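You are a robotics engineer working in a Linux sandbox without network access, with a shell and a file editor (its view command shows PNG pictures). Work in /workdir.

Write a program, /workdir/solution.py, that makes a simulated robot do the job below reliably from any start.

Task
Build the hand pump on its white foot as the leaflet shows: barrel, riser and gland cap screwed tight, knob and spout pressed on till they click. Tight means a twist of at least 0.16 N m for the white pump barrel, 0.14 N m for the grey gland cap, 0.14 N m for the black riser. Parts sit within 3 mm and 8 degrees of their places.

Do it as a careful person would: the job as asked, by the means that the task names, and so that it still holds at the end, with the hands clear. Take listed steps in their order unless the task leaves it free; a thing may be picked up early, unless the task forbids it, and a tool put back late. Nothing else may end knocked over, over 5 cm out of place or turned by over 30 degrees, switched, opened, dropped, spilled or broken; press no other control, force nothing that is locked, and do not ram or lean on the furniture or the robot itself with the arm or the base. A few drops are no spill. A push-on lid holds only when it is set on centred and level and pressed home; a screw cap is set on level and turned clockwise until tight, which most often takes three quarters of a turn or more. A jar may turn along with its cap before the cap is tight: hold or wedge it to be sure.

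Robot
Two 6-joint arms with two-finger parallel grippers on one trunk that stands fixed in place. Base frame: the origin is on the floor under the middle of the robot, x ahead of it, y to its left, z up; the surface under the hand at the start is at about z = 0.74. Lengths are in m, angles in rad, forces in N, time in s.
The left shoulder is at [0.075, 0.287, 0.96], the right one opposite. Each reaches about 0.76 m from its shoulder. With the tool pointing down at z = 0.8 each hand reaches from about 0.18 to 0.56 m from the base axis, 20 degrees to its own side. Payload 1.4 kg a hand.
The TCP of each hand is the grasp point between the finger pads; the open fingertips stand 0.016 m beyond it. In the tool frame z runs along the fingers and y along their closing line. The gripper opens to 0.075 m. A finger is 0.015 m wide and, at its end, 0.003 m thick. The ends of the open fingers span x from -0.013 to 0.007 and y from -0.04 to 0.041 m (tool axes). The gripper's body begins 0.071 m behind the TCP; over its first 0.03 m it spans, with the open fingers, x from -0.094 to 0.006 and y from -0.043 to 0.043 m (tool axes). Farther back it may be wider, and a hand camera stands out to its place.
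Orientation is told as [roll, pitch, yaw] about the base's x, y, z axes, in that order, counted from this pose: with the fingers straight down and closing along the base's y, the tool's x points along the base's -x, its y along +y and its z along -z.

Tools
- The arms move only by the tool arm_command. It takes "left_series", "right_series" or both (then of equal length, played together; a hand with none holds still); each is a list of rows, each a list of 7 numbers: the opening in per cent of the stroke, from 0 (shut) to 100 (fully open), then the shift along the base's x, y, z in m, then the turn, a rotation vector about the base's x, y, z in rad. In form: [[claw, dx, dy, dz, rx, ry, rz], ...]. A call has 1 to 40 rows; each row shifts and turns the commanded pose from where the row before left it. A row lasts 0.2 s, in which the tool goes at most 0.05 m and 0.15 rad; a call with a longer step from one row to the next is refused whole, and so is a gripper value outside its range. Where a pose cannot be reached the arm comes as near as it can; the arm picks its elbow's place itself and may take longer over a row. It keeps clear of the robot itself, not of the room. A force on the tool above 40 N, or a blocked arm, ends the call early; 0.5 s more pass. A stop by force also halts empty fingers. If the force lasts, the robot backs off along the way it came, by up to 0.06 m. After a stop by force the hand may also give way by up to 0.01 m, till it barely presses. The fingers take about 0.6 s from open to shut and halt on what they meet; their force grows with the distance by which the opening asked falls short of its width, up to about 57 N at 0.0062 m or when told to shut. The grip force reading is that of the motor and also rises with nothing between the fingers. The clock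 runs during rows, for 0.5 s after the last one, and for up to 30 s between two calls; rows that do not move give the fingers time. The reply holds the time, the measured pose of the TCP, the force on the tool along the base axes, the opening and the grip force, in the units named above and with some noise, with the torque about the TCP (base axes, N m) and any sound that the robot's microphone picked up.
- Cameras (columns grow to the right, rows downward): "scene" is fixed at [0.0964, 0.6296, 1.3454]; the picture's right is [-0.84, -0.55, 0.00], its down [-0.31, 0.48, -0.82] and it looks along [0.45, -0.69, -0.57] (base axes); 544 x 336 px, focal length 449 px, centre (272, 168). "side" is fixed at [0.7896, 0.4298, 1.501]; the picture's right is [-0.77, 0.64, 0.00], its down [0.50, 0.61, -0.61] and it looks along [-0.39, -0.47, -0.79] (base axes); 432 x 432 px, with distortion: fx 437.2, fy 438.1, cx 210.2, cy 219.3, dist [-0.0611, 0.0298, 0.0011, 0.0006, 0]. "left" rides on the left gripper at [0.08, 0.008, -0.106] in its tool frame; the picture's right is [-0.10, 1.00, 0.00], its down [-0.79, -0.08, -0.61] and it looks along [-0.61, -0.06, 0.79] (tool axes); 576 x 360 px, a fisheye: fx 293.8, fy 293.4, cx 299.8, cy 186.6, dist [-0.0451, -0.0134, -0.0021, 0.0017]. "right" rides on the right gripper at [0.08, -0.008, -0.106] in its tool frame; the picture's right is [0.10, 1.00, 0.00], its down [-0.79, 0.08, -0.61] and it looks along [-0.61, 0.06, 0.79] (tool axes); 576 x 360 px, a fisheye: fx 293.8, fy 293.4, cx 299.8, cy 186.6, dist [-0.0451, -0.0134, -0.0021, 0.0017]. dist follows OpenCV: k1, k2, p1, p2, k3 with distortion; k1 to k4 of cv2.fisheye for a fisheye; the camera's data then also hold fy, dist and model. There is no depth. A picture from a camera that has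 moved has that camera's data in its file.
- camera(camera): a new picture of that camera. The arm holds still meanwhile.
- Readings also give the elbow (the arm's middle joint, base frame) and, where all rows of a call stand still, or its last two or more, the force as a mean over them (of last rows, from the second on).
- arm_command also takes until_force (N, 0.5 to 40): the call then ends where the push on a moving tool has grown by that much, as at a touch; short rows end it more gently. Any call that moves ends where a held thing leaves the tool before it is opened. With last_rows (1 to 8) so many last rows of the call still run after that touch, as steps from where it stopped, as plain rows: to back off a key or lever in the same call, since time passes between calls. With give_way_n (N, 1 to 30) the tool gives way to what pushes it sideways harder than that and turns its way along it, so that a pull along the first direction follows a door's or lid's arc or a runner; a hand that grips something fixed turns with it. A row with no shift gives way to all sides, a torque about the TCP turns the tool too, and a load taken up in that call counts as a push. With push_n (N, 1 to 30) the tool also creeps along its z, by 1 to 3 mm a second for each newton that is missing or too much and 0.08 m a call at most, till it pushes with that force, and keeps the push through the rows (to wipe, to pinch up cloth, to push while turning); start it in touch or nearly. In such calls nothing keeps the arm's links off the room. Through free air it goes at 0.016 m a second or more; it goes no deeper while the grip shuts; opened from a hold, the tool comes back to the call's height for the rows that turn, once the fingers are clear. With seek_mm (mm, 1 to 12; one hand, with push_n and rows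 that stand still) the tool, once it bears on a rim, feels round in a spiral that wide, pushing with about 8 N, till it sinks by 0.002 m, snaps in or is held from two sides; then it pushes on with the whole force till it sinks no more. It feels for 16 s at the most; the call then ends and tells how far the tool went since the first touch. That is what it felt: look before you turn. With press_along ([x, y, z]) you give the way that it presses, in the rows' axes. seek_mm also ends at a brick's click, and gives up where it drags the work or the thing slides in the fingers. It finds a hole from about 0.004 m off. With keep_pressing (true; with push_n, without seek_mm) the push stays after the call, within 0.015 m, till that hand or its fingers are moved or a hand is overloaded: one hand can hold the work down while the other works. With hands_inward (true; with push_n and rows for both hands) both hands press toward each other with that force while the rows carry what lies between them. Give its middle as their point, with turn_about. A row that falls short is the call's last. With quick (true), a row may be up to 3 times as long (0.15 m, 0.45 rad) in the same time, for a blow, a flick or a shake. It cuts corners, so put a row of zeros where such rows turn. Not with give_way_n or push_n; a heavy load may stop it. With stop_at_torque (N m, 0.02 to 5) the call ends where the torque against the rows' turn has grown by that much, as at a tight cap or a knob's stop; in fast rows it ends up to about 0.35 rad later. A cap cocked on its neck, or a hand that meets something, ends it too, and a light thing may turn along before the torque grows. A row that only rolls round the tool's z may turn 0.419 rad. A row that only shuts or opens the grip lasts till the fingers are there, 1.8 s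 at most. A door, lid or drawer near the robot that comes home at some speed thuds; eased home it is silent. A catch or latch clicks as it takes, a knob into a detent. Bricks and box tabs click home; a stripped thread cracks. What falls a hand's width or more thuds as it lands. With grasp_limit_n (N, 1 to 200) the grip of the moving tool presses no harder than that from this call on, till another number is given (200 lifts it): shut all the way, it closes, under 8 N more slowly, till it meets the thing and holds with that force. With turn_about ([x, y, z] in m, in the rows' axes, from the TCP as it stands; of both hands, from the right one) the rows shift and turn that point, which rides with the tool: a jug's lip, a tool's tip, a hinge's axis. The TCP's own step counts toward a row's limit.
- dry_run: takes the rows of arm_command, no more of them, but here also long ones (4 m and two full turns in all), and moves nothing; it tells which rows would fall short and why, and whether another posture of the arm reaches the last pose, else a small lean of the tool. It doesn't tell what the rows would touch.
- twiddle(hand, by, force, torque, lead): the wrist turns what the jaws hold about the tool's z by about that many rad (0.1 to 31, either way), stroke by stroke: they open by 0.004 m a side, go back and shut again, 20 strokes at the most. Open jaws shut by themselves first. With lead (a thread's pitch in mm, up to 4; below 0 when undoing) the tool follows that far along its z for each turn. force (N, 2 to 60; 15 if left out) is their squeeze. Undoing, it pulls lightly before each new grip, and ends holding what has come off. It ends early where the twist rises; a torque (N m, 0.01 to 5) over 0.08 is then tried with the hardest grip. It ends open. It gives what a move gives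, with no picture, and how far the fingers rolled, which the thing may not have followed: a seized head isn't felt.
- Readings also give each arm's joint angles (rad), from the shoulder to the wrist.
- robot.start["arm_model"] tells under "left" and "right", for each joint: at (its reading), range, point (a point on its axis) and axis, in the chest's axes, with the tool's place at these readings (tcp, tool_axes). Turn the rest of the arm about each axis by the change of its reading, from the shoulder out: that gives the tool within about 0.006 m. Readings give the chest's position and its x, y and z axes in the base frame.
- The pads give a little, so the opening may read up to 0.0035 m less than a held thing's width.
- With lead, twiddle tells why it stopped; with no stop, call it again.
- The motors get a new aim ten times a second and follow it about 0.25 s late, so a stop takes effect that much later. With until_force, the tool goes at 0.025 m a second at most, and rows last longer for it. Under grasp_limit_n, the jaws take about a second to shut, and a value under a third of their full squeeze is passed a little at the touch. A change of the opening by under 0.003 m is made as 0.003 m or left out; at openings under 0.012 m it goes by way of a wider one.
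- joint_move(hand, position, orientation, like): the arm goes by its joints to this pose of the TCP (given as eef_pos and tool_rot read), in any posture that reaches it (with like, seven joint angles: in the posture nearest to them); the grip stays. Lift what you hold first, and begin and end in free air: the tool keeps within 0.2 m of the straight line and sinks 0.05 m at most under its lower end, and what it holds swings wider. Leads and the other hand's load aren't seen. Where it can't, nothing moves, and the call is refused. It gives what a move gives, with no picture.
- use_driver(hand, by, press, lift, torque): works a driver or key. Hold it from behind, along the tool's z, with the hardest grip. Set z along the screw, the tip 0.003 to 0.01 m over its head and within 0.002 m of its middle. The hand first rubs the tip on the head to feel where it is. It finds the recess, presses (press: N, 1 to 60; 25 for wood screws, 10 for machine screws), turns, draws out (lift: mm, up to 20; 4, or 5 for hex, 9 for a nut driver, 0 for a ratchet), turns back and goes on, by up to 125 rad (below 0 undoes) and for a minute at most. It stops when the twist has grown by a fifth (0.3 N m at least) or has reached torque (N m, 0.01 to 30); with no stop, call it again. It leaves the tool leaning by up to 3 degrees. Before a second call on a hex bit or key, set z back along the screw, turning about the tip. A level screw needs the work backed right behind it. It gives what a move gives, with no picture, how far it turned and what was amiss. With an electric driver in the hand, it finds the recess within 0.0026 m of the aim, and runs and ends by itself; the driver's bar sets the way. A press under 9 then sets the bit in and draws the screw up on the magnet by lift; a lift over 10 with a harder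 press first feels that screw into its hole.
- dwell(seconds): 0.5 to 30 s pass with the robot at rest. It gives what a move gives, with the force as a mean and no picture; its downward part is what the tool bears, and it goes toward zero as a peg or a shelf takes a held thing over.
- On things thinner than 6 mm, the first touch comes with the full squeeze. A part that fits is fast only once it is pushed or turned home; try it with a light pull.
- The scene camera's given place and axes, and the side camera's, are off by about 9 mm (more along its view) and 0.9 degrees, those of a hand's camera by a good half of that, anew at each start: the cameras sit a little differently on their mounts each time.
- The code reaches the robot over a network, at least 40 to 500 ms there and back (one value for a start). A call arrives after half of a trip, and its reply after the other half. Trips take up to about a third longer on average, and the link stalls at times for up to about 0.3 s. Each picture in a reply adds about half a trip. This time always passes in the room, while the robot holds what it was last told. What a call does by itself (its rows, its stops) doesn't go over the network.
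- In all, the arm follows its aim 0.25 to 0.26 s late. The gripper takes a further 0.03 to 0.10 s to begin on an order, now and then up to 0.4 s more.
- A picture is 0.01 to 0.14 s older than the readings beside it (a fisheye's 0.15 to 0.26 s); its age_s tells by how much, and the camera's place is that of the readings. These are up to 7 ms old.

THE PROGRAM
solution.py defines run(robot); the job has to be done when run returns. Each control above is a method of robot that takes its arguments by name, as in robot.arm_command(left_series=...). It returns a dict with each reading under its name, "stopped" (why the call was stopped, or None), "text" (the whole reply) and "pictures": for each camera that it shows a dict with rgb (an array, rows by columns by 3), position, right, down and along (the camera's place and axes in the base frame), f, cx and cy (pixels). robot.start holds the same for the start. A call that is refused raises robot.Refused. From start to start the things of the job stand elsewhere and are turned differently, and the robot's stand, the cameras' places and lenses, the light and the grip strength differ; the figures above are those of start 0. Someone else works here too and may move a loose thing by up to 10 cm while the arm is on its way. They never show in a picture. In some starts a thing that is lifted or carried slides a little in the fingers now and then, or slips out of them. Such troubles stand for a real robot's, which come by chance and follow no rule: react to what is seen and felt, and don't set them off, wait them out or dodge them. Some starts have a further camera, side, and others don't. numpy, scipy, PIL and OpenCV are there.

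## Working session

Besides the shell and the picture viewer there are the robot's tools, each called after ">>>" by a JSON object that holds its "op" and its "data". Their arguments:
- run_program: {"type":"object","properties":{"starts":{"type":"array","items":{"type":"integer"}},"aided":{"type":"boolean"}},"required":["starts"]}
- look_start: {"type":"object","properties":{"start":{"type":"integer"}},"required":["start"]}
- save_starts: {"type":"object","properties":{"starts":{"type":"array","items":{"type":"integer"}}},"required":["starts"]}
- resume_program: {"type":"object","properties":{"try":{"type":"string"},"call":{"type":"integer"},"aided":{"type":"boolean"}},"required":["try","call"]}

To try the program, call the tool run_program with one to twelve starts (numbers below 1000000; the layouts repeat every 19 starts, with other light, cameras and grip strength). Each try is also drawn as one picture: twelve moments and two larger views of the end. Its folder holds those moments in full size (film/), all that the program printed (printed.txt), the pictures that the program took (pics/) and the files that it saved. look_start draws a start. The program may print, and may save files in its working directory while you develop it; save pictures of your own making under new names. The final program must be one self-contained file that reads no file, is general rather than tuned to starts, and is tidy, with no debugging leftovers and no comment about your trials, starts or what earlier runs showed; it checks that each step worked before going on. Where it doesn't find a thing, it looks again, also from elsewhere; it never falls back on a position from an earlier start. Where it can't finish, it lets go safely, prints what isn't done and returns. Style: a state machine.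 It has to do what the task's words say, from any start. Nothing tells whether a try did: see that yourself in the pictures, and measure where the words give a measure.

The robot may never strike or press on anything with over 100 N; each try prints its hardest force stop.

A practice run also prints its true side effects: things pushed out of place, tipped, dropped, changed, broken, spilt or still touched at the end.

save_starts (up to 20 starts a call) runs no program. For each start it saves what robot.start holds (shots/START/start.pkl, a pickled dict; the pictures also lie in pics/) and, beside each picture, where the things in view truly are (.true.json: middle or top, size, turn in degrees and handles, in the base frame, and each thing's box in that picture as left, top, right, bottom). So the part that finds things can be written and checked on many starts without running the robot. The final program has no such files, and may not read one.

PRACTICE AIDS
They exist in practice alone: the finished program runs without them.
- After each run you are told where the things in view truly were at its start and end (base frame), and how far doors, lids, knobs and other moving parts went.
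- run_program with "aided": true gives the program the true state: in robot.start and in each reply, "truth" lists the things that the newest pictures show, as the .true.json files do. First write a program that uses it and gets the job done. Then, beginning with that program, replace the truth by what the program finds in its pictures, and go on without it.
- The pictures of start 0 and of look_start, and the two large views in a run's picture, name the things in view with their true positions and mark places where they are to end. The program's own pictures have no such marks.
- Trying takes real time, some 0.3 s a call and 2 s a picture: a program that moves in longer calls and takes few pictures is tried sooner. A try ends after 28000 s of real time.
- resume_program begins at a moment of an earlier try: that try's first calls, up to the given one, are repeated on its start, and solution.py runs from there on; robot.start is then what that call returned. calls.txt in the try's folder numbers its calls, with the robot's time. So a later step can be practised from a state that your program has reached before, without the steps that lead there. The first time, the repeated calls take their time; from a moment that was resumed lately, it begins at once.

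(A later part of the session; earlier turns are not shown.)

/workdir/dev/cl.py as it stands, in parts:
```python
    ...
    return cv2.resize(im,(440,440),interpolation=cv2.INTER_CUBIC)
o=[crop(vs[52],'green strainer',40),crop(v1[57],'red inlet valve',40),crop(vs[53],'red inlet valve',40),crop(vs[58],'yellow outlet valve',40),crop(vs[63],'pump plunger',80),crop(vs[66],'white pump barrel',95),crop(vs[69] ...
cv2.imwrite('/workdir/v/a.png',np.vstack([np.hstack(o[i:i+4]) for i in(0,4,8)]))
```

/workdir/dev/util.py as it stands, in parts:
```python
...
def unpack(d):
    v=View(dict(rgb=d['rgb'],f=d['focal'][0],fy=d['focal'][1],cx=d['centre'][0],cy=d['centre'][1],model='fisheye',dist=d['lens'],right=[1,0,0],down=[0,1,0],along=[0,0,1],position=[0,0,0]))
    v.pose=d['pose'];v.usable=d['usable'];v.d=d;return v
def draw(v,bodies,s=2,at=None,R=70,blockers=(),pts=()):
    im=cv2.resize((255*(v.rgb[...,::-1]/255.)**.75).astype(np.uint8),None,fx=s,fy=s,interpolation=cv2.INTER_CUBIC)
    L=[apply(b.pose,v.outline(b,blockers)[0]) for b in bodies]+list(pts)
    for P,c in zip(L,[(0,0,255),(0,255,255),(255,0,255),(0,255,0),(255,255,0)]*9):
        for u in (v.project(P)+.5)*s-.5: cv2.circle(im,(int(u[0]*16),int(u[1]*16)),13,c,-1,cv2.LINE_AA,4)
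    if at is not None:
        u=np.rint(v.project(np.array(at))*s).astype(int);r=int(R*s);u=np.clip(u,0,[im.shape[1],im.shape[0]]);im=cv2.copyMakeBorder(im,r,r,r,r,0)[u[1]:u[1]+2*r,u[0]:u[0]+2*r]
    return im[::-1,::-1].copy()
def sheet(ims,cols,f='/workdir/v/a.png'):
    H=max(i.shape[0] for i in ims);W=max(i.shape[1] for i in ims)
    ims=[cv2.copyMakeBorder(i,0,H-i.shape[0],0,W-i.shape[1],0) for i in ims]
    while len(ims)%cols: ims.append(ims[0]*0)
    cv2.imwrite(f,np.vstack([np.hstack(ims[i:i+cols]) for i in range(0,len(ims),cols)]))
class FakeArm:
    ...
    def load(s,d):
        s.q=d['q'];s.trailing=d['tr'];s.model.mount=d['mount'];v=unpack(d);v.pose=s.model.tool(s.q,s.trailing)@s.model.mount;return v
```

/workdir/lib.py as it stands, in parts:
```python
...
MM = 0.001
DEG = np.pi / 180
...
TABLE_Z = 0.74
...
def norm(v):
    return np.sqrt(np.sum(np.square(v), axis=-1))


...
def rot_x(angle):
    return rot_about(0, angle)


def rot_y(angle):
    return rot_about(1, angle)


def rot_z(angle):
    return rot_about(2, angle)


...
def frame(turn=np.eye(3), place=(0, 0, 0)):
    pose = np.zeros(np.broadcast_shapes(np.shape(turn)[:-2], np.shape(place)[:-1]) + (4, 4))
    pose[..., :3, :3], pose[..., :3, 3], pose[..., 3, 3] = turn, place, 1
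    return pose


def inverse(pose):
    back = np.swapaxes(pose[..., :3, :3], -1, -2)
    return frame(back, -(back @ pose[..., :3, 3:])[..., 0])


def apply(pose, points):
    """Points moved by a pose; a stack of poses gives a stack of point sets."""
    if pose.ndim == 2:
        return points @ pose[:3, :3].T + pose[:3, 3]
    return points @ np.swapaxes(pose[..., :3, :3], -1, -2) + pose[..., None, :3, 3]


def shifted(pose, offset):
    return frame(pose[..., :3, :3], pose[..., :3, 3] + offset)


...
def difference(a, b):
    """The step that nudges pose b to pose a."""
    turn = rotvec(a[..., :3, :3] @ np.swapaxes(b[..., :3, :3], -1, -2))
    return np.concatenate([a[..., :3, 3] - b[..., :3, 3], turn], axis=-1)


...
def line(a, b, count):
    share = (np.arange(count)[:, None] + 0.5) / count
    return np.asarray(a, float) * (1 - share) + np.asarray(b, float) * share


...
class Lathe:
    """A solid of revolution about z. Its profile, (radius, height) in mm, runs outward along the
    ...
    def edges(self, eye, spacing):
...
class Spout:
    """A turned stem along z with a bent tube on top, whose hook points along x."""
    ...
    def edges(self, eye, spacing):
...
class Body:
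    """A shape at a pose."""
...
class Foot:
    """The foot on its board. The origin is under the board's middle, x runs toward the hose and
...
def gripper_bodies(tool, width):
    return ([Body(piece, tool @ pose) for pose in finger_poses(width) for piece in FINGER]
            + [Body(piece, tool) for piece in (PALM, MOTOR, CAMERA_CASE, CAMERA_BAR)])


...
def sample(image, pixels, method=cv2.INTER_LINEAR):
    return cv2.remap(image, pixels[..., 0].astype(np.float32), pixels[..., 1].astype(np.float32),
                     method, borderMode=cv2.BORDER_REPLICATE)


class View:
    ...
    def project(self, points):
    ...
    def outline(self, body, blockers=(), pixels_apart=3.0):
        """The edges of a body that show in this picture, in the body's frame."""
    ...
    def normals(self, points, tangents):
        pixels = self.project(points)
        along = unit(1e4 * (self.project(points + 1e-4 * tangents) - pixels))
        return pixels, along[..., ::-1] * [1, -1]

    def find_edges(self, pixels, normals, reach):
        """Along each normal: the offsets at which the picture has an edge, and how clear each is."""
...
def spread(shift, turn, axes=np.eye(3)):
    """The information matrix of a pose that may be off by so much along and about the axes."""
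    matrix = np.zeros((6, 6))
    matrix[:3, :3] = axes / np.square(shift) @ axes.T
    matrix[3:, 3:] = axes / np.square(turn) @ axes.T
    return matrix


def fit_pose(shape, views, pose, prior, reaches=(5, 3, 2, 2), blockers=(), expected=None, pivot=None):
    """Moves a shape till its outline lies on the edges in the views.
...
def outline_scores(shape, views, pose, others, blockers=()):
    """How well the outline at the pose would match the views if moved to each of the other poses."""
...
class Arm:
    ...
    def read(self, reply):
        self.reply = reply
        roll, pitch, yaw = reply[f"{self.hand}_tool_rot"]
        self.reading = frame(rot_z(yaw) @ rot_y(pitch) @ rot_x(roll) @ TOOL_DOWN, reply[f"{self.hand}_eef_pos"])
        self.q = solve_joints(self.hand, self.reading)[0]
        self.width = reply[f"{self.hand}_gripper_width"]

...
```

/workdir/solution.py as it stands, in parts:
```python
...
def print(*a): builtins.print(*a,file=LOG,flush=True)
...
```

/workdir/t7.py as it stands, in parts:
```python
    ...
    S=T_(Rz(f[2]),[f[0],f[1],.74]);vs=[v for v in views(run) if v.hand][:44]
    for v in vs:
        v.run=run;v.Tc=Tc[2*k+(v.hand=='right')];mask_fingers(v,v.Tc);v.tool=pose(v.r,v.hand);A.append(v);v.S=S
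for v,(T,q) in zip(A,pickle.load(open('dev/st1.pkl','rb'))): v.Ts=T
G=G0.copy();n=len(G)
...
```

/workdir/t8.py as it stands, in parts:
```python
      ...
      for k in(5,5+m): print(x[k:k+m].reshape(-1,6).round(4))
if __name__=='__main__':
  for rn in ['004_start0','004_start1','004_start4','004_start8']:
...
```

```bash
cd /workdir/dev; cat > prof.py <<'E'
from util import *
from scipy.spatial import cKDTree
P={ # name: (constructor, params, sigmas)
'green strainer':(lambda r,c,zf,R,h,c2,H:Lathe([(h,0),(r-c,0),(r,c),(r,zf),(R,zf),(R,H-c2),(R-c2,H),(h,H)],(4,7)),[12.2,.8,14,15,4,.6,22],[1,.5,1,.1,1,.4,.3]),
'red inlet valve':(lambda r,c,zf,R,c2,H:Lathe([(0,0),(r-c,0),(r,c),(r,zf),(R,zf),(R,H-c2),(R-c2,H),(0,H)],(4,5)),[3,.7,14,12.5,1.5,23],[1,.4,1,.2,1,.3]),
'yellow outlet valve':(lambda r,c,zf,R,c2,H:Lathe([(0,0),(r-c,0),(r,c),(r,zf),(R,zf),(R,H-c2),(R-c2,H),(0,H)],(4,5)),[3,.7,14,8,1.2,23],[1,.4,1,.2,1,.3]),
'pump plunger':(lambda R,c,zp,r,H:Lathe([(0,0),(R-c,0),(R,c),(R,zp-c),(R-c,zp),(r,zp),(r,H-.5),(r-.5,H),(0,H)],(5,)),[17,1,12,5,85],[.2,.5,2,1,.3]),
'white pump barrel':(lambda b0,R,c,z1,z2,r,b,H,rt:Lathe([(b0,0),(R-c,0),(R,c),(R,z1),(r,z2),(r,72),(rt,73),(rt,H-.6),(rt-.6,H),(b,H),(b,20),(b0,15)],(0,9)),[19,25,1,16,19,21.5,17.5,85,21.5],[1,.3,.5,2,2,1,1,.3,1]),
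'black riser':(lambda b0,R,c,z1,z2,r,b,H,c2:Lathe([(b0,0),(R-c,0),(R,c),(R,z1),(r,z2),(r,H-c2),(r-c2,H),(b,H),(b,30),(b0,26)],(0,7)),[11.5,17,1,30,36,12,6.3,52,1],[1,.3,.5,2,2,1,1,.3,.5]),
'grey gland cap':(lambda R,c,c2,h,H:Lathe([(22,0),(R-c,0),(R,c),(R,H-c2),(R-c2,H),(h,H),(h,13),(22,13)],(0,5)),[27,.6,2,5.5,18],[.3,.4,1,1,.3]),
'blue pump knob':(lambda r,z1,r2,z2,R,z3,z4,r5,H:Lathe([(5,0),(r,0),(r,z1),(r2,z2),(R,z3),(R,z4),(r5,H),(0,H),(0,14),(5,14)],(0,)),[9,9,15.5,11,18,14.5,22,14,26],[1,2,2,2,.2,2,2,2,.3]),
'swivel spout':(lambda r,z1,R,z2,t,z3,b,sw,tail:Spout(Lathe([(0,0),(r-.7,0),(r,.7),(r,z1),(R,z1),(R,z2),(t,z2),(t,z3),(0,z3)],(4,5)),t,b,sw,tail),[6,16,9.5,27,6,67,23,180,3],[1,2,.3,2,1,3,2,15,4]),
}
def rest(name,t,shape):
    c=t['c'];tl=t['truth']['tilt']*DEG
    if tl<.1: return [frame(place=[c[0],c[1],TABLE_Z])]
    out=[]
    for y in np.arange(0,360,10)*DEG:
        for R in([rot_z(y)@rot_y(tl)] if 'spout' not in name else [rot_z(y)@rot_x(s*tl) for s in(1,-1)]):
            m=shape.middle if 'spout' not in name else np.array([.021,0,.048]);out.append(frame(R,c-R@m))
    return out
def fitpart(name,groups):
    f,p0,sg=P[name];p=np.array(p0,float);p0=p.copy();sg=np.array(sg,float);shape=f(*p);Ts=[]
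    for vs in groups:
        best=[]
        for T in rest(name,vs[0].d,shape):
            g=np.mgrid[-4:5,-4:5,0:1].reshape(3,-1).T*.002;O=shifted(T,g);s=outline_scores(shape,vs,T,O);best.append((s.max(),O[s.argmax()]))
        best.sort(key=lambda x:-x[0]);fs=[fit_pose(shape,vs,T,spread(.003,5*DEG),(6,4,3,2)) for s,T in best[:3]];F=max(fs,key=lambda f:f.support);print(name,'support',round(F.support,2))
        if F.support>.55: Ts+=[(v,F.pose,F.pose) for v in vs]
    for R in(4,3,3,2,2,2):
        shape=f(*p);n=len(p);H=np.diag(1/sg**2);b=-(p-p0)/sg**2;alt=[f(*(p+.05*e)) for e in np.eye(n)];new=[];rs=[]
        for v,T0,T in Ts:
            prior=spread(.0007,.5*DEG);T=fit_pose(shape,[v],T,prior,(R,),expected=T0).pose;new.append((v,T0,T))
            pts,tg=v.outline(Body(shape,T),pixels_apart=2)
            if len(pts)<10: continue
            X=apply(T,pts);uv,nn=v.normals(X,tg@T[:3,:3].T);off,cl=v.find_edges(uv,nn,R);bl=cl*np.exp(-.5*(2.5*off/R)**2);W=bl.sum(1);d=(bl*off).sum(1)/(W+1e-9);w=W/(W+.15)
            eye=apply(inverse(T),v.eye)
            def dist(s):
                q,t=s.edges(eye,.0002);k=cKDTree(np.c_[q,1e-3*abs(t)]).query(np.c_[pts,1e-3*abs(tg)])[1];u,n2=v.normals(apply(T,q[k]),t[k]@T[:3,:3].T)
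                return ((u-uv)*n2).sum(1)*np.sign((n2*nn).sum(1))
            d0=dist(shape);Jg=np.stack([(dist(s)-d0)/.05 for s in alt],1).clip(-4,4)
            sl=1e5*((v.project(X+1e-5*np.eye(3)[:,None])-uv)*nn).sum(2).T;Jp=np.hstack([sl,np.cross(X-apply(T,shape.middle),sl)])
            L=frame(place=shape.middle);Hp=np.linalg.inv(Jp.T@(Jp*w[:,None])+prior);B=Jp.T@(Jg*w[:,None]);bp=Jp.T@(w*d)-prior@difference(T@L,T0@L)
            H+=Jg.T@(Jg*w[:,None])-B.T@Hp@B;b+=Jg.T@(w*d)-B.T@Hp@bp;rs.append(d[w>.5])
        Ts=new;p+=np.linalg.solve(H,b)
    print(name,len(Ts),'rms',np.concatenate(rs).std().round(2),dict(zip(f.__code__.co_varnames,p.round(2).tolist())))
    shape=f(*p);Ts.sort(key=lambda x:(x[0].eye-x[2][:3,3])[2]);o=[]
    for v,_,T in(Ts[0],Ts[len(Ts)//2]):
        c=apply(T,shape.middle);R=1.15*shape.bound/norm(v.eye-c)*294;o.append(draw(v,[Body(shape,T)],150/R,c,R))
    return o
if __name__=='__main__':
  Ls=[pickle.load(open(f'/workdir/runs/009_start{s}/log.pkl','rb'))[1] for s in(0,17)];o=[]
  for name in P:
    gs=[[unpack(d) for d in L if d['what']==name] for L in Ls];o+=fitpart(name,[g for g in gs if g])
  sheet(o,6)
E
python prof.py; grep -A8 '^\(left\|right\)' ../runs/009_start0/log.txt | head -24
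```

```text
green strainer support 0.68
green strainer support 0.69
green strainer 8 rms 0.42 {'r': 12.73, 'c': 1.3, 'zf': 13.94, 'R': 14.86, 'h': 3.83, 'c2': 0.17, 'H': 21.77}
red inlet valve support 0.61
red inlet valve support 0.23
red inlet valve 4 rms 0.28 {'r': 3.16, 'c': 1.33, 'zf': 13.05, 'R': 12.34, 'c2': 1.77, 'H': 22.8}
yellow outlet valve support 0.74
yellow outlet valve support 0.16
yellow outlet valve 4 rms 0.24 {'r': 3.11, 'c': 1.35, 'zf': 12.96, 'R': 7.96, 'c2': 2.14, 'H': 23.04}
pump plunger support 0.55
pump plunger support 0.53
pump plunger 4 rms 0.34 {'R': 16.86, 'c': 1.04, 'zp': 14.22, 'r': 4.84, 'H': 84.04}
white pump barrel support 0.5
white pump barrel support 0.72
white pump barrel 4 rms 0.36 {'b0': 19.1, 'R': 25.22, 'c': 0.71, 'z1': 15.26, 'z2': 18.92, 'r': 22.04, 'b': 18.03, 'H': 84.82, 'rt': 21.33}
black riser support 0.49
black riser support 0.38
left 0.8454689233463017
653
True [ 1.  -2.7 -0.8] [ 0.95 -0.51  0.22]
True [0.1 0.8 0.1] [ 0.12 -0.28  0.08]
True [-0.1  2.6  0.8] [ 0.01 -0.16  0.21]
True [ 0.6 -1.   1. ] [-0.07 -0.4  -0.08]
True [ 0.8  2.  -0.5] [-0.45 -0.18 -0.16]
True [ 0.1 -1.   0. ] [ 0.22 -0.07 -0.04]
True [ 0.6 -0.5  0.3] [-0.22  0.07 -0.  ]
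--
right 0.8204440189890642
606
True [-2.   1.4  0.5] [-0.24 -0.35 -0.13]
True [-1.6 -0.7 -0.7] [ 0.23 -0.43 -0.09]
True [ 1.4 -0.3 -0.6] [-0.13  0.   -0.03]
True [ 0.1 -0.9  0.5] [-0.   -0.5   0.06]
True [-0.7  1.1 -0.2] [-0.14  0.08  0.02]
True [-0.9  0.2  0.6] [ 0.02 -0.05 -0.  ]
True [ 1.3 -0.2 -0.4] [-0.07  0.12 -0.14]Traceback (most recent call last):
  File "/workdir/dev/prof.py", line 54, in <module>
    gs=[[unpack(d) for d in L if d['what']==name] for L in Ls];o+=fitpart(name,[g for g in gs if g])
                                                                  ~~~~~~~^^^^^^^^^^^^^^^^^^^^^^^^^^^
  File "/workdir/dev/prof.py", line 46, in fitpart
    print(name,len(Ts),'rms',np.concatenate(rs).std().round(2),dict(zip(f.__code__.co_varnames,p.round(2).tolist())))
                             ~~~~~~~~~~~~~~^^^^
ValueError: need at least one array to concatenate
```

View /workdir/v/a.png

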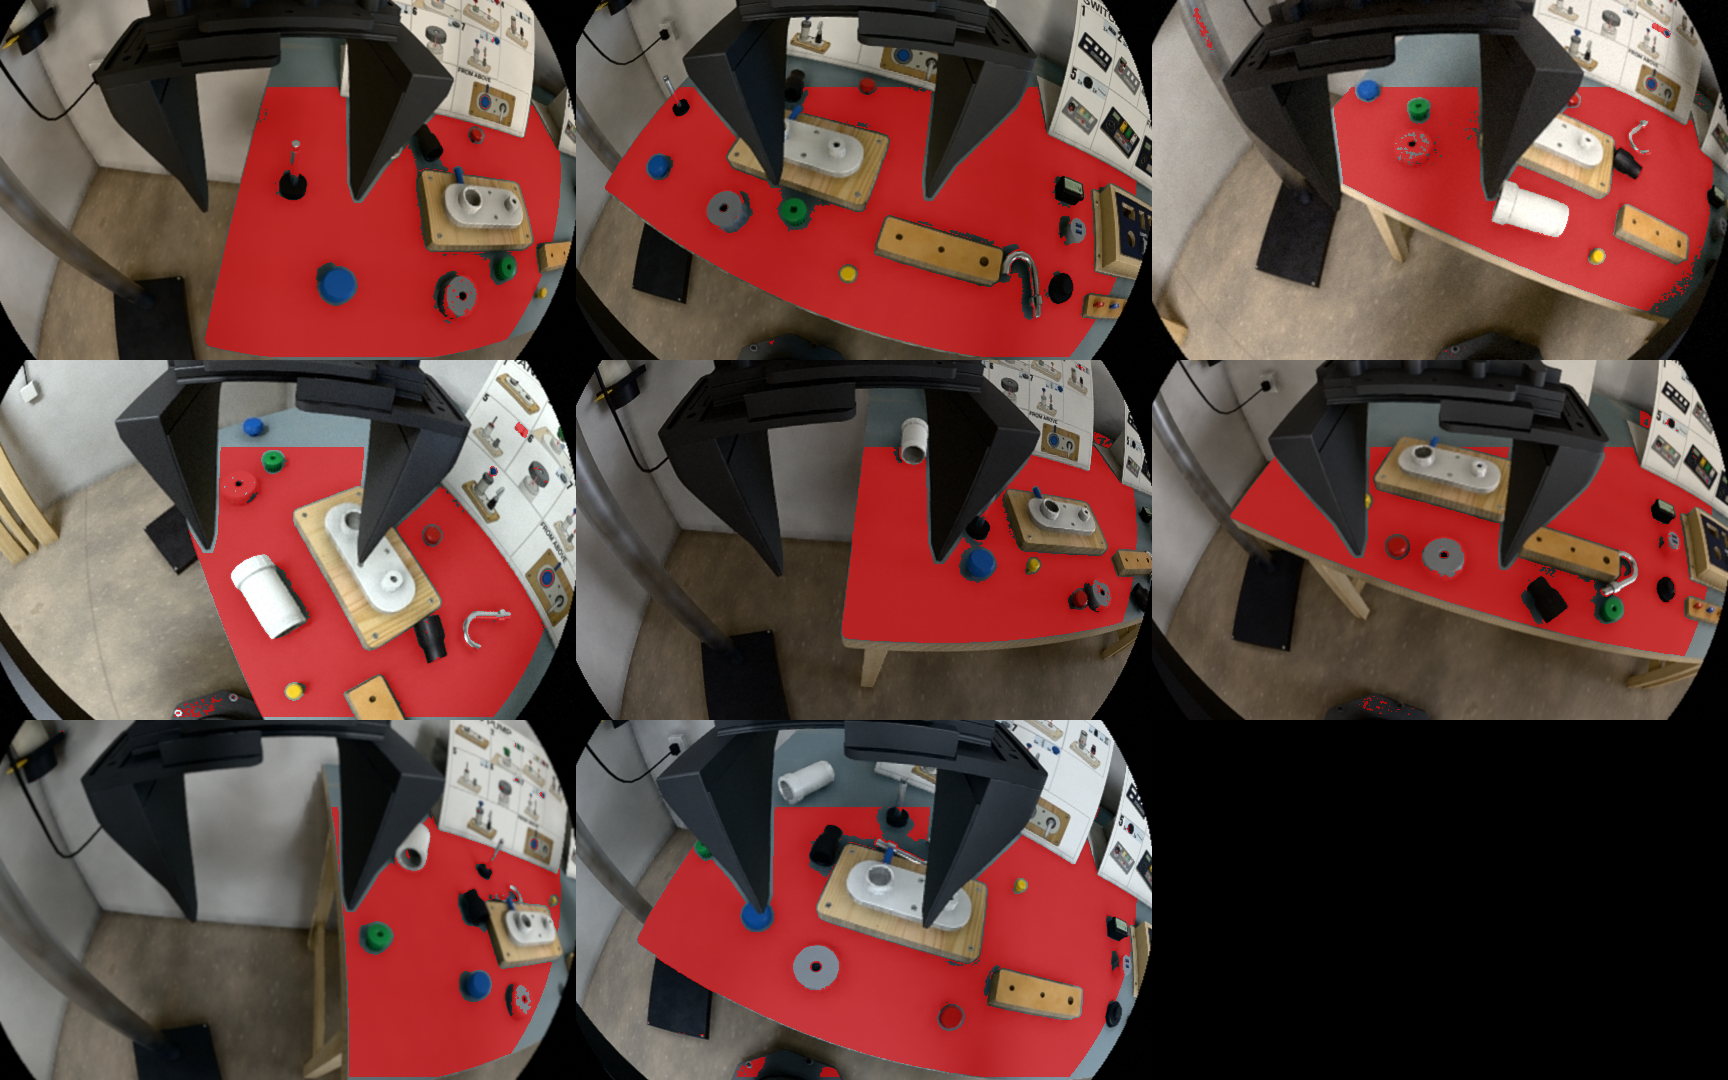

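```bash
cd /workdir/dev; grep -A13 '^right' ../runs/009_start17/log.txt; cat > p2.py <<'E'
from prof import *
o=[]
for s,name in[(0,'black riser'),(17,'red inlet valve'),(0,'pump plunger')]:
    L=pickle.load(open(f'/workdir/runs/009_start{s}/log.pkl','rb'))[1];vs=[unpack(d) for d in L if d['what']==name];f,p,_=P[name];shape=f(*p);best=[]
    for T in rest(name,vs[0].d,shape):
        g=np.mgrid[-4:5,-4:5,0:1].reshape(3,-1).T*.002;O=shifted(T,g);s=outline_scores(shape,vs,T,O);best.append((s.max(),O[s.argmax()]))
    T=max(best,key=lambda x:x[0])[1];T=fit_pose(shape,vs,T,spread(.003,5*DEG),(6,4,3,2)).pose
    print([v.d['ok'] for v in vs])
    o+=[draw(v,[Body(shape,T)],2.2,apply(T,shape.middle),70) for v in vs]
sheet(o,4)
E
python p2.py
```

```text
right 0.8582948795742221
697
True [ 2.1  3.5 -1.5] [-1.1  -0.26 -0.31]
True [-3.  -0.8 -0.2] [-0.07 -0.19  0.11]
True [ 0.5 -0.6  1.1] [-0.03 -0.57 -0.07]
True [ 0.  -0.9  0.8] [ 0.06 -0.51  0.08]
True [ 0.   0.1 -0.4] [-0.01 -0.01 -0.05]
True [ 0.  -0.1 -0.3] [-0.03 -0.05 -0.12]
True [ 0.2 -0.  -1.1] [-0.14  0.06 -0.07]
True [-0.8  0.5 -0.1] [-0.07 -0.04  0.03]
[[ 0.0038 -0.0052 -0.0031 -0.0015 -0.0014 -0.0033]
 [-0.     -0.0063 -0.0115  0.0812 -0.011   0.0586]
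 [ 0.      0.001   0.0013  0.0119  0.0119  0.    ]
 [ 0.0009  0.0008 -0.0011 -0.0008 -0.0019  0.0003]
[True, True, True, True]
[True, True, True, False]
[False, True, False, False]
```

View /workdir/v/a.png

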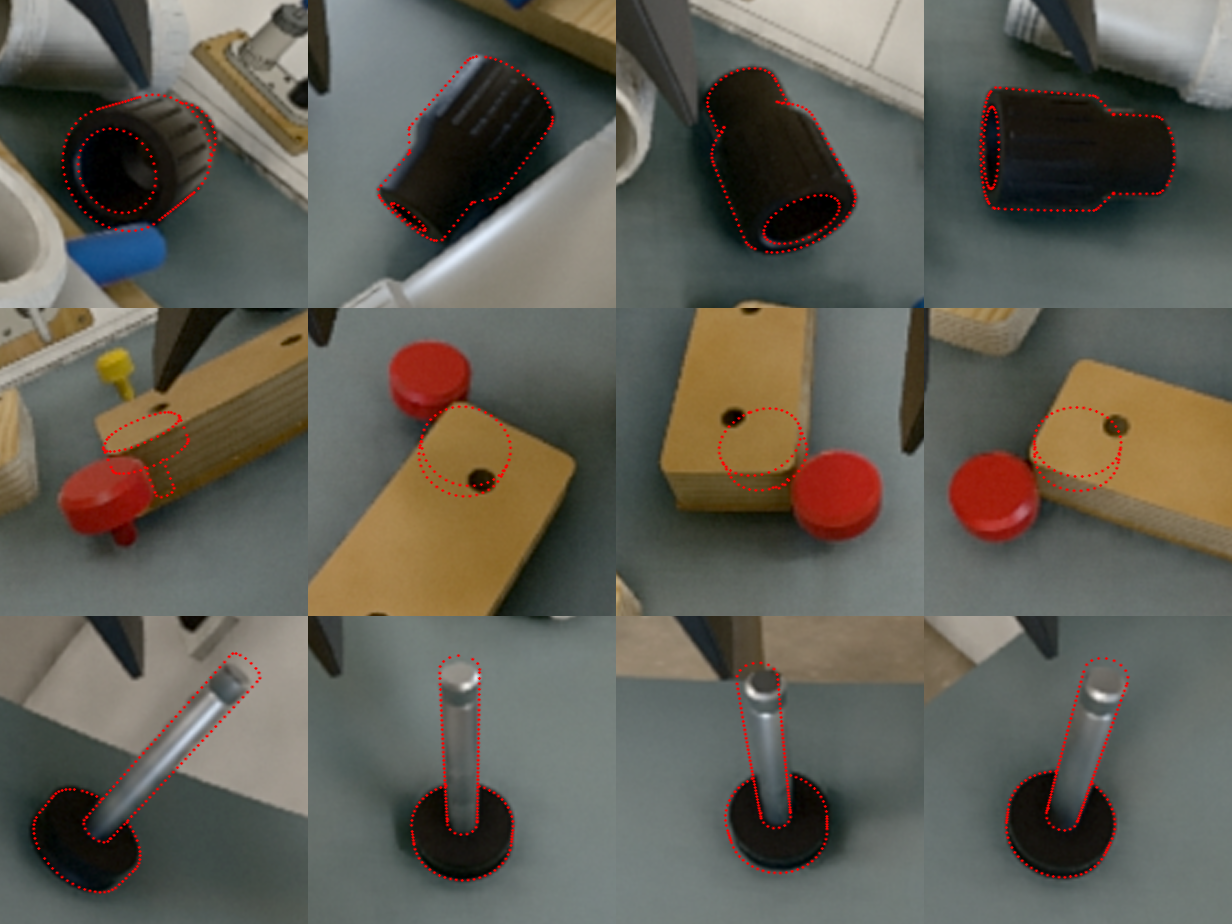

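```bash
cd /workdir/dev; python - <<'E'
t=open('prof.py').read()
t=t.replace("np.mgrid[-4:5,-4:5,0:1]","np.mgrid[-14:15,-14:15,0:1]").replace("if F.support>.55: Ts+=[(v,F.pose,F.pose) for v in vs]","""for v in vs:
            G=fit_pose(shape,[v],F.pose,spread(.0015,.7*DEG),(6,4,3,2))
            if G.support>.5: Ts.append((v,F.pose,G.pose))""").replace("prior=spread(.0007,.5*DEG)","prior=spread(.001,.5*DEG)")
t=t.replace("print(name,'support',round(F.support,2))","pass")
t=t.replace("[17,1,12,5,85],[.2,.5,2,1,.3]","[17,1,14,5,85],[.2,.5,2,1,.5]")
open('prof.py','w').write(t)
E
python prof.py
```

```text
green strainer 8 rms 0.42 {'r': 12.73, 'c': 1.25, 'zf': 13.91, 'R': 14.87, 'h': 3.84, 'c2': 0.17, 'H': 21.75}
red inlet valve 8 rms 0.29 {'r': 3.19, 'c': 1.34, 'zf': 13.06, 'R': 12.38, 'c2': 1.73, 'H': 22.79}
yellow outlet valve 8 rms 0.24 {'r': 3.18, 'c': 1.39, 'zf': 12.82, 'R': 7.99, 'c2': 2.21, 'H': 22.98}
pump plunger 8 rms 0.38 {'R': 16.98, 'c': 0.65, 'zp': 13.83, 'r': 4.83, 'H': 83.98}
white pump barrel 8 rms 0.38 {'b0': 19.62, 'R': 25.14, 'c': 0.71, 'z1': 15.17, 'z2': 18.87, 'r': 21.99, 'b': 17.7, 'H': 84.52, 'rt': 21.38}
black riser 7 rms 0.43 {'b0': 13.47, 'R': 16.91, 'c': 1.02, 'z1': 27.14, 'z2': 34.46, 'r': 13.01, 'b': 7.56, 'H': 52.17, 'c2': 0.79}
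grey gland cap 8 rms 0.45 {'R': 27.04, 'c': 0.16, 'c2': 2.01, 'h': 5.81, 'H': 18.12}
blue pump knob 8 rms 0.26 {'r': 9.7, 'z1': 9.0, 'r2': 17.33, 'z2': 11.83, 'R': 17.82, 'z3': 12.68, 'z4': 20.99, 'r5': 14.63, 'H': 25.58}
swivel spout 5 rms 0.53 {'r': 5.67, 'z1': 15.92, 'R': 9.27, 'z2': 27.07, 't': 5.79, 'z3': 65.28, 'b': 23.47, 'sw': 174.22, 'tail': 4.29}
```

View /workdir/v/a.png

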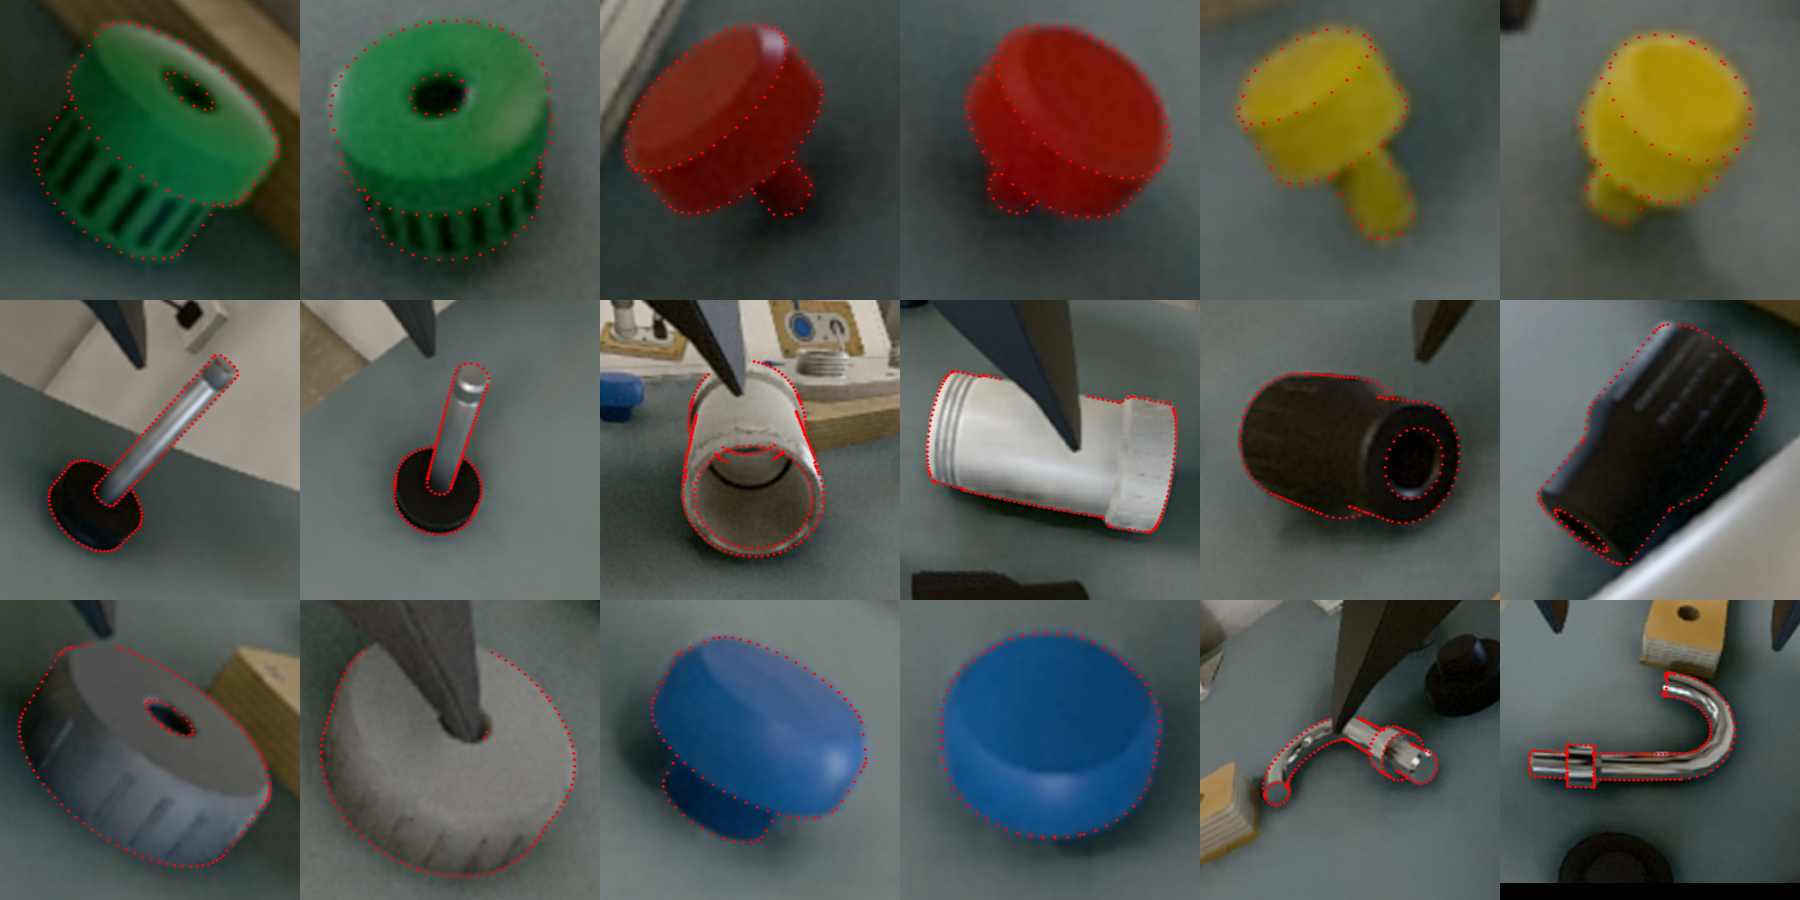

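```bash
cd /workdir/dev; cat > p3.py <<'E'
from prof import *
class F2(Foot):
    pass
f=lambda bx,bh,pr,py0,py1,ph,sx,sy,qx,qy,sr,Y1,r1,R1,h1,Y2,r2,R2,h2:Foot((bx,100,bh,6),(pr,py0,py1,ph),(sx,sy,qx,qy,sr),(Y1,r1,R1,h1),(Y2,r2,R2,h2))
p0=np.array([55,17.8,30.5,48,-48,29,42.6,87.9,19.8,-7.9,3.3,40,12.7,18,42.7,-45.4,3.6,11,43.]);p=p0.copy();Ts=[];G=[]
for s in(0,17):
    foot,L=pickle.load(open(f'/workdir/runs/009_start{s}/log.pkl','rb'))
    Ts+=[(unpack(d),foot,foot) for d in L if d['ok'] and norm(d['pose'][:3,3]-foot[:3,3])<.26]
    G+=[unpack(d) for d in L if d['what']=='grip']
print(len(Ts))
for R in(4,3,3,2,2):
    shape=f(*p);n=len(p);H=np.eye(n)/4;b=-(p-p0)/4;alt=[f(*(p+.05*e)) for e in np.eye(n)];new=[];rs=[]
    for v,T0,T in Ts:
        prior=spread(.002,1*DEG);T=fit_pose(shape,[v],T,prior,(R,),expected=T0).pose;new.append((v,T0,T))
        pts,tg=v.outline(Body(shape,T),pixels_apart=2)
        X=apply(T,pts);uv,nn=v.normals(X,tg@T[:3,:3].T);off,cl=v.find_edges(uv,nn,R);bl=cl*np.exp(-.5*(2.5*off/R)**2);W=bl.sum(1);d=(bl*off).sum(1)/(W+1e-9);w=W/(W+.15)
        eye=apply(inverse(T),v.eye)
        def dist(s):
            q,t=s.edges(eye,.0003);k=cKDTree(np.c_[q,1e-3*abs(t)]).query(np.c_[pts,1e-3*abs(tg)])[1];u,n2=v.normals(apply(T,q[k]),t[k]@T[:3,:3].T)
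            return ((u-uv)*n2).sum(1)*np.sign((n2*nn).sum(1))
        d0=dist(shape);Jg=np.stack([(dist(s)-d0)/.05 for s in alt],1).clip(-4,4)
        sl=1e5*((v.project(X+1e-5*np.eye(3)[:,None])-uv)*nn).sum(2).T;Jp=np.hstack([sl,np.cross(X-apply(T,shape.middle),sl)])
        L=frame(place=shape.middle);Hp=np.linalg.inv(Jp.T@(Jp*w[:,None])+prior);B=Jp.T@(Jg*w[:,None]);bp=Jp.T@(w*d)-prior@difference(T@L,T0@L)
        H+=Jg.T@(Jg*w[:,None])-B.T@Hp@B;b+=Jg.T@(w*d)-B.T@Hp@bp;rs.append(d[w>.5])
    Ts=new;p+=np.linalg.solve(H,b)
print(np.concatenate(rs).std(),dict(zip(f.__code__.co_varnames,p.round(2).tolist())))
Ts.sort(key=lambda x:norm(x[0].eye-apply(x[2],np.array([0,.04,.04]))));o=[draw(v,[Body(f(*p),T)],3,apply(T,np.array([0,.04,.04])),75) for v,_,T in Ts[:2]]
Ts.sort(key=lambda x:norm(x[0].eye-apply(x[2],np.array([0,-.045,.04]))));o+=[draw(v,[Body(f(*p),T)],3,apply(T,np.array([0,-.045,.04])),75) for v,_,T in Ts[:2]]
sheet(o,4,'/workdir/v/b.png');o=[]
for v in G[:6]:
    P=[]
    for b in gripper_bodies(v.d['other'],.075):
        C=apply(b.pose,b.shape.corners)
        if len(C)==8 and b.shape not in FINGER: P.append(np.vstack([line(C[i],C[j],14) for i in range(8) for j in range(i) if bin(i^j).count('1')==1]))
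    o.append(draw(v,[],1.1,pts=P))
sheet(o,3)
E
python p3.py
```

```text
20
0.4798870541449951 {'bx': 54.89, 'bh': 18.11, 'pr': 30.67, 'py0': 47.85, 'py1': -48.1, 'ph': 29.15, 'sx': 42.86, 'sy': 88.14, 'qx': 20.02, 'qy': -8.22, 'sr': 3.74, 'Y1': 39.8, 'r1': 12.95, 'R1': 16.92, 'h1': 43.32, 'Y2': -45.28, 'r2': 3.91, 'R2': 10.61, 'h2': 43.64}
```

View /workdir/v/a.png

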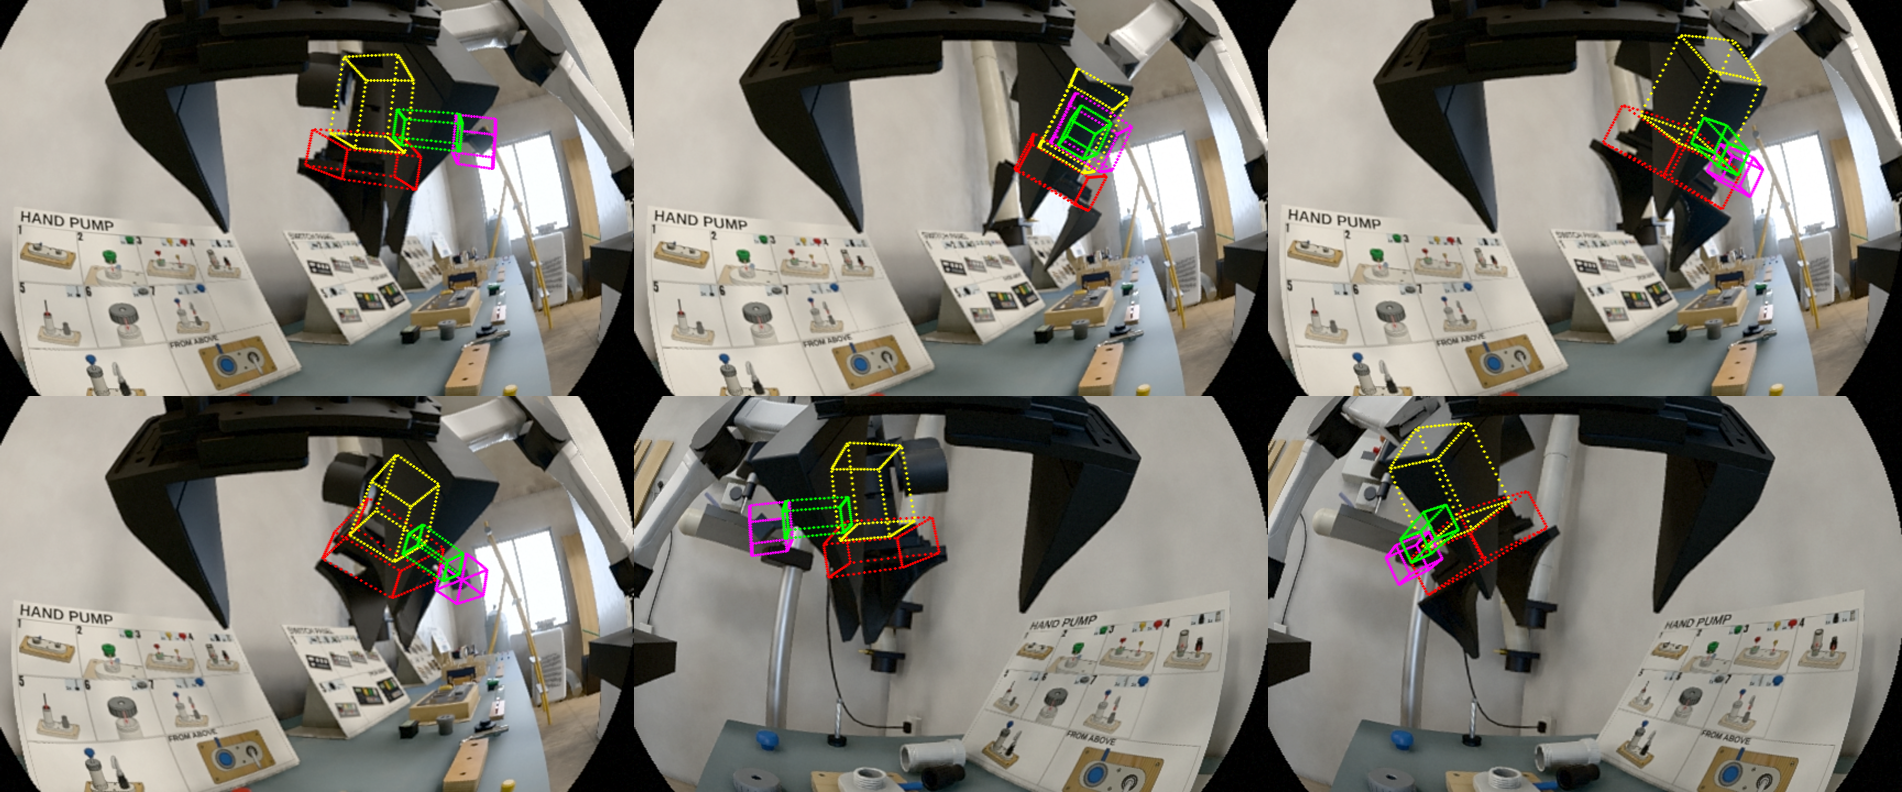

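View /workdir/v/b.png

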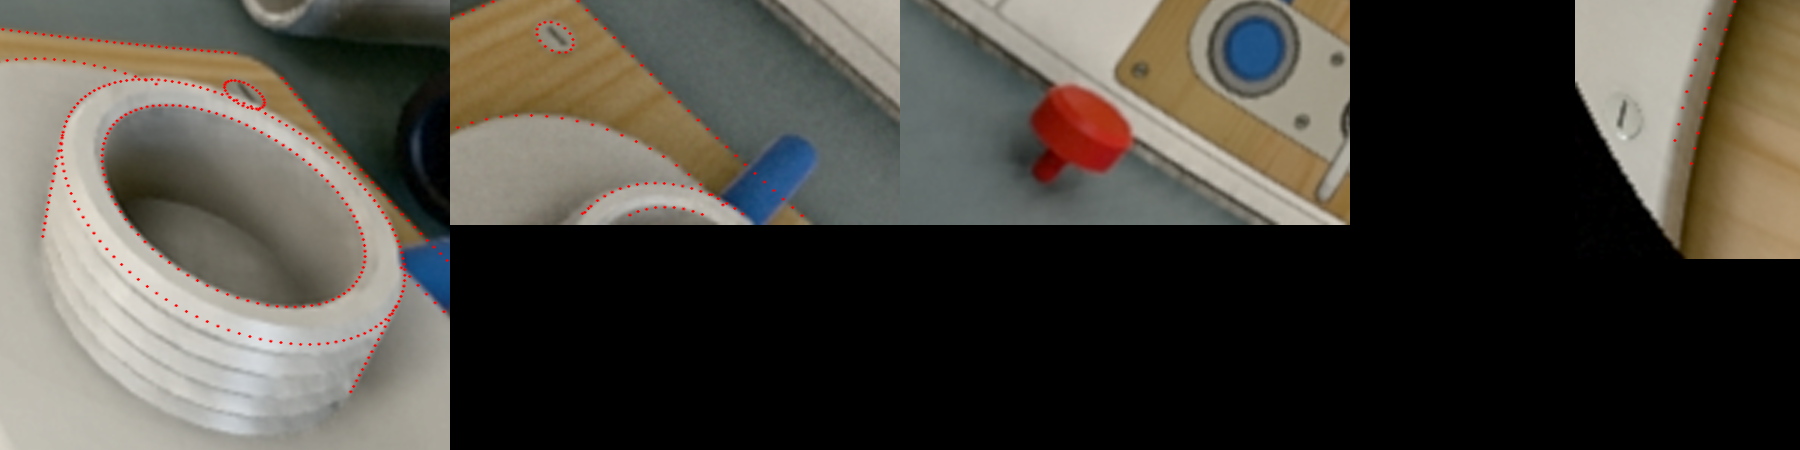

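```bash
cd /workdir/dev; cat > p4.py <<'E'
from util import *
foot,L=pickle.load(open(f'/workdir/runs/009_start0/log.pkl','rb'));G=[unpack(d) for d in L if d['what']=='grip'];o=[]
for v in [G[0],G[1],G[2],G[4]]:
    # orthographic resample in the tool's x-z or y-z plane with a mm grid
    T=v.d['other'];e=apply(inverse(T),v.eye);ax=0 if abs(e[1])>abs(e[0]) else 1
    a,b=np.meshgrid(np.arange(-140,141,.6),np.arange(-260,31,.6));P=np.zeros(a.shape+(3,));P[...,ax]=a*MM;P[...,2]=b*MM
    if ax==1: P[...,0]=.0
    im=sample(v.rgb[...,::-1].copy(),v.project(apply(T,P)),cv2.INTER_CUBIC);im=(255*np.clip(im/160.,0,1)**.55).astype(np.uint8)
    for k in range(-140,141,20): cv2.line(im,(int((k+140)/.6),0),(int((k+140)/.6),999),(0,0,255) if k==0 else (0,200,200),1) if k%40==0 else 0;cv2.putText(im,str(k),(int((k+140)/.6),12),0,.35,(255,0,0)) if k%40==0 else 0
    for k in range(-240,31,40): cv2.line(im,(0,int((k+260)/.6)),(999,int((k+260)/.6)),(0,200,200),1);cv2.putText(im,str(k),(0,int((k+260)/.6)),0,.35,(255,0,0))
    print(ax,e*1e3,v.d['oq']);o.append(im)
sheet(o,4)
E
python p4.py
```

```text
0 [105.1371 332.6878 -21.6131] [0.4644 0.6502 1.1259 1.0323 1.6986 0.3716]
1 [341.6895  30.626  -54.8811] [0.446  0.2377 1.9108 0.3162 1.8082 1.5098]
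1 [-284.0084  196.4968  -55.0632] [ 0.6377  0.383   1.7077  0.4287  1.9182 -0.7744]
0 [ 106.5153 -331.8976  -16.1953] [0.4728 0.5807 1.2349 0.9985 1.7393 0.4533]
```

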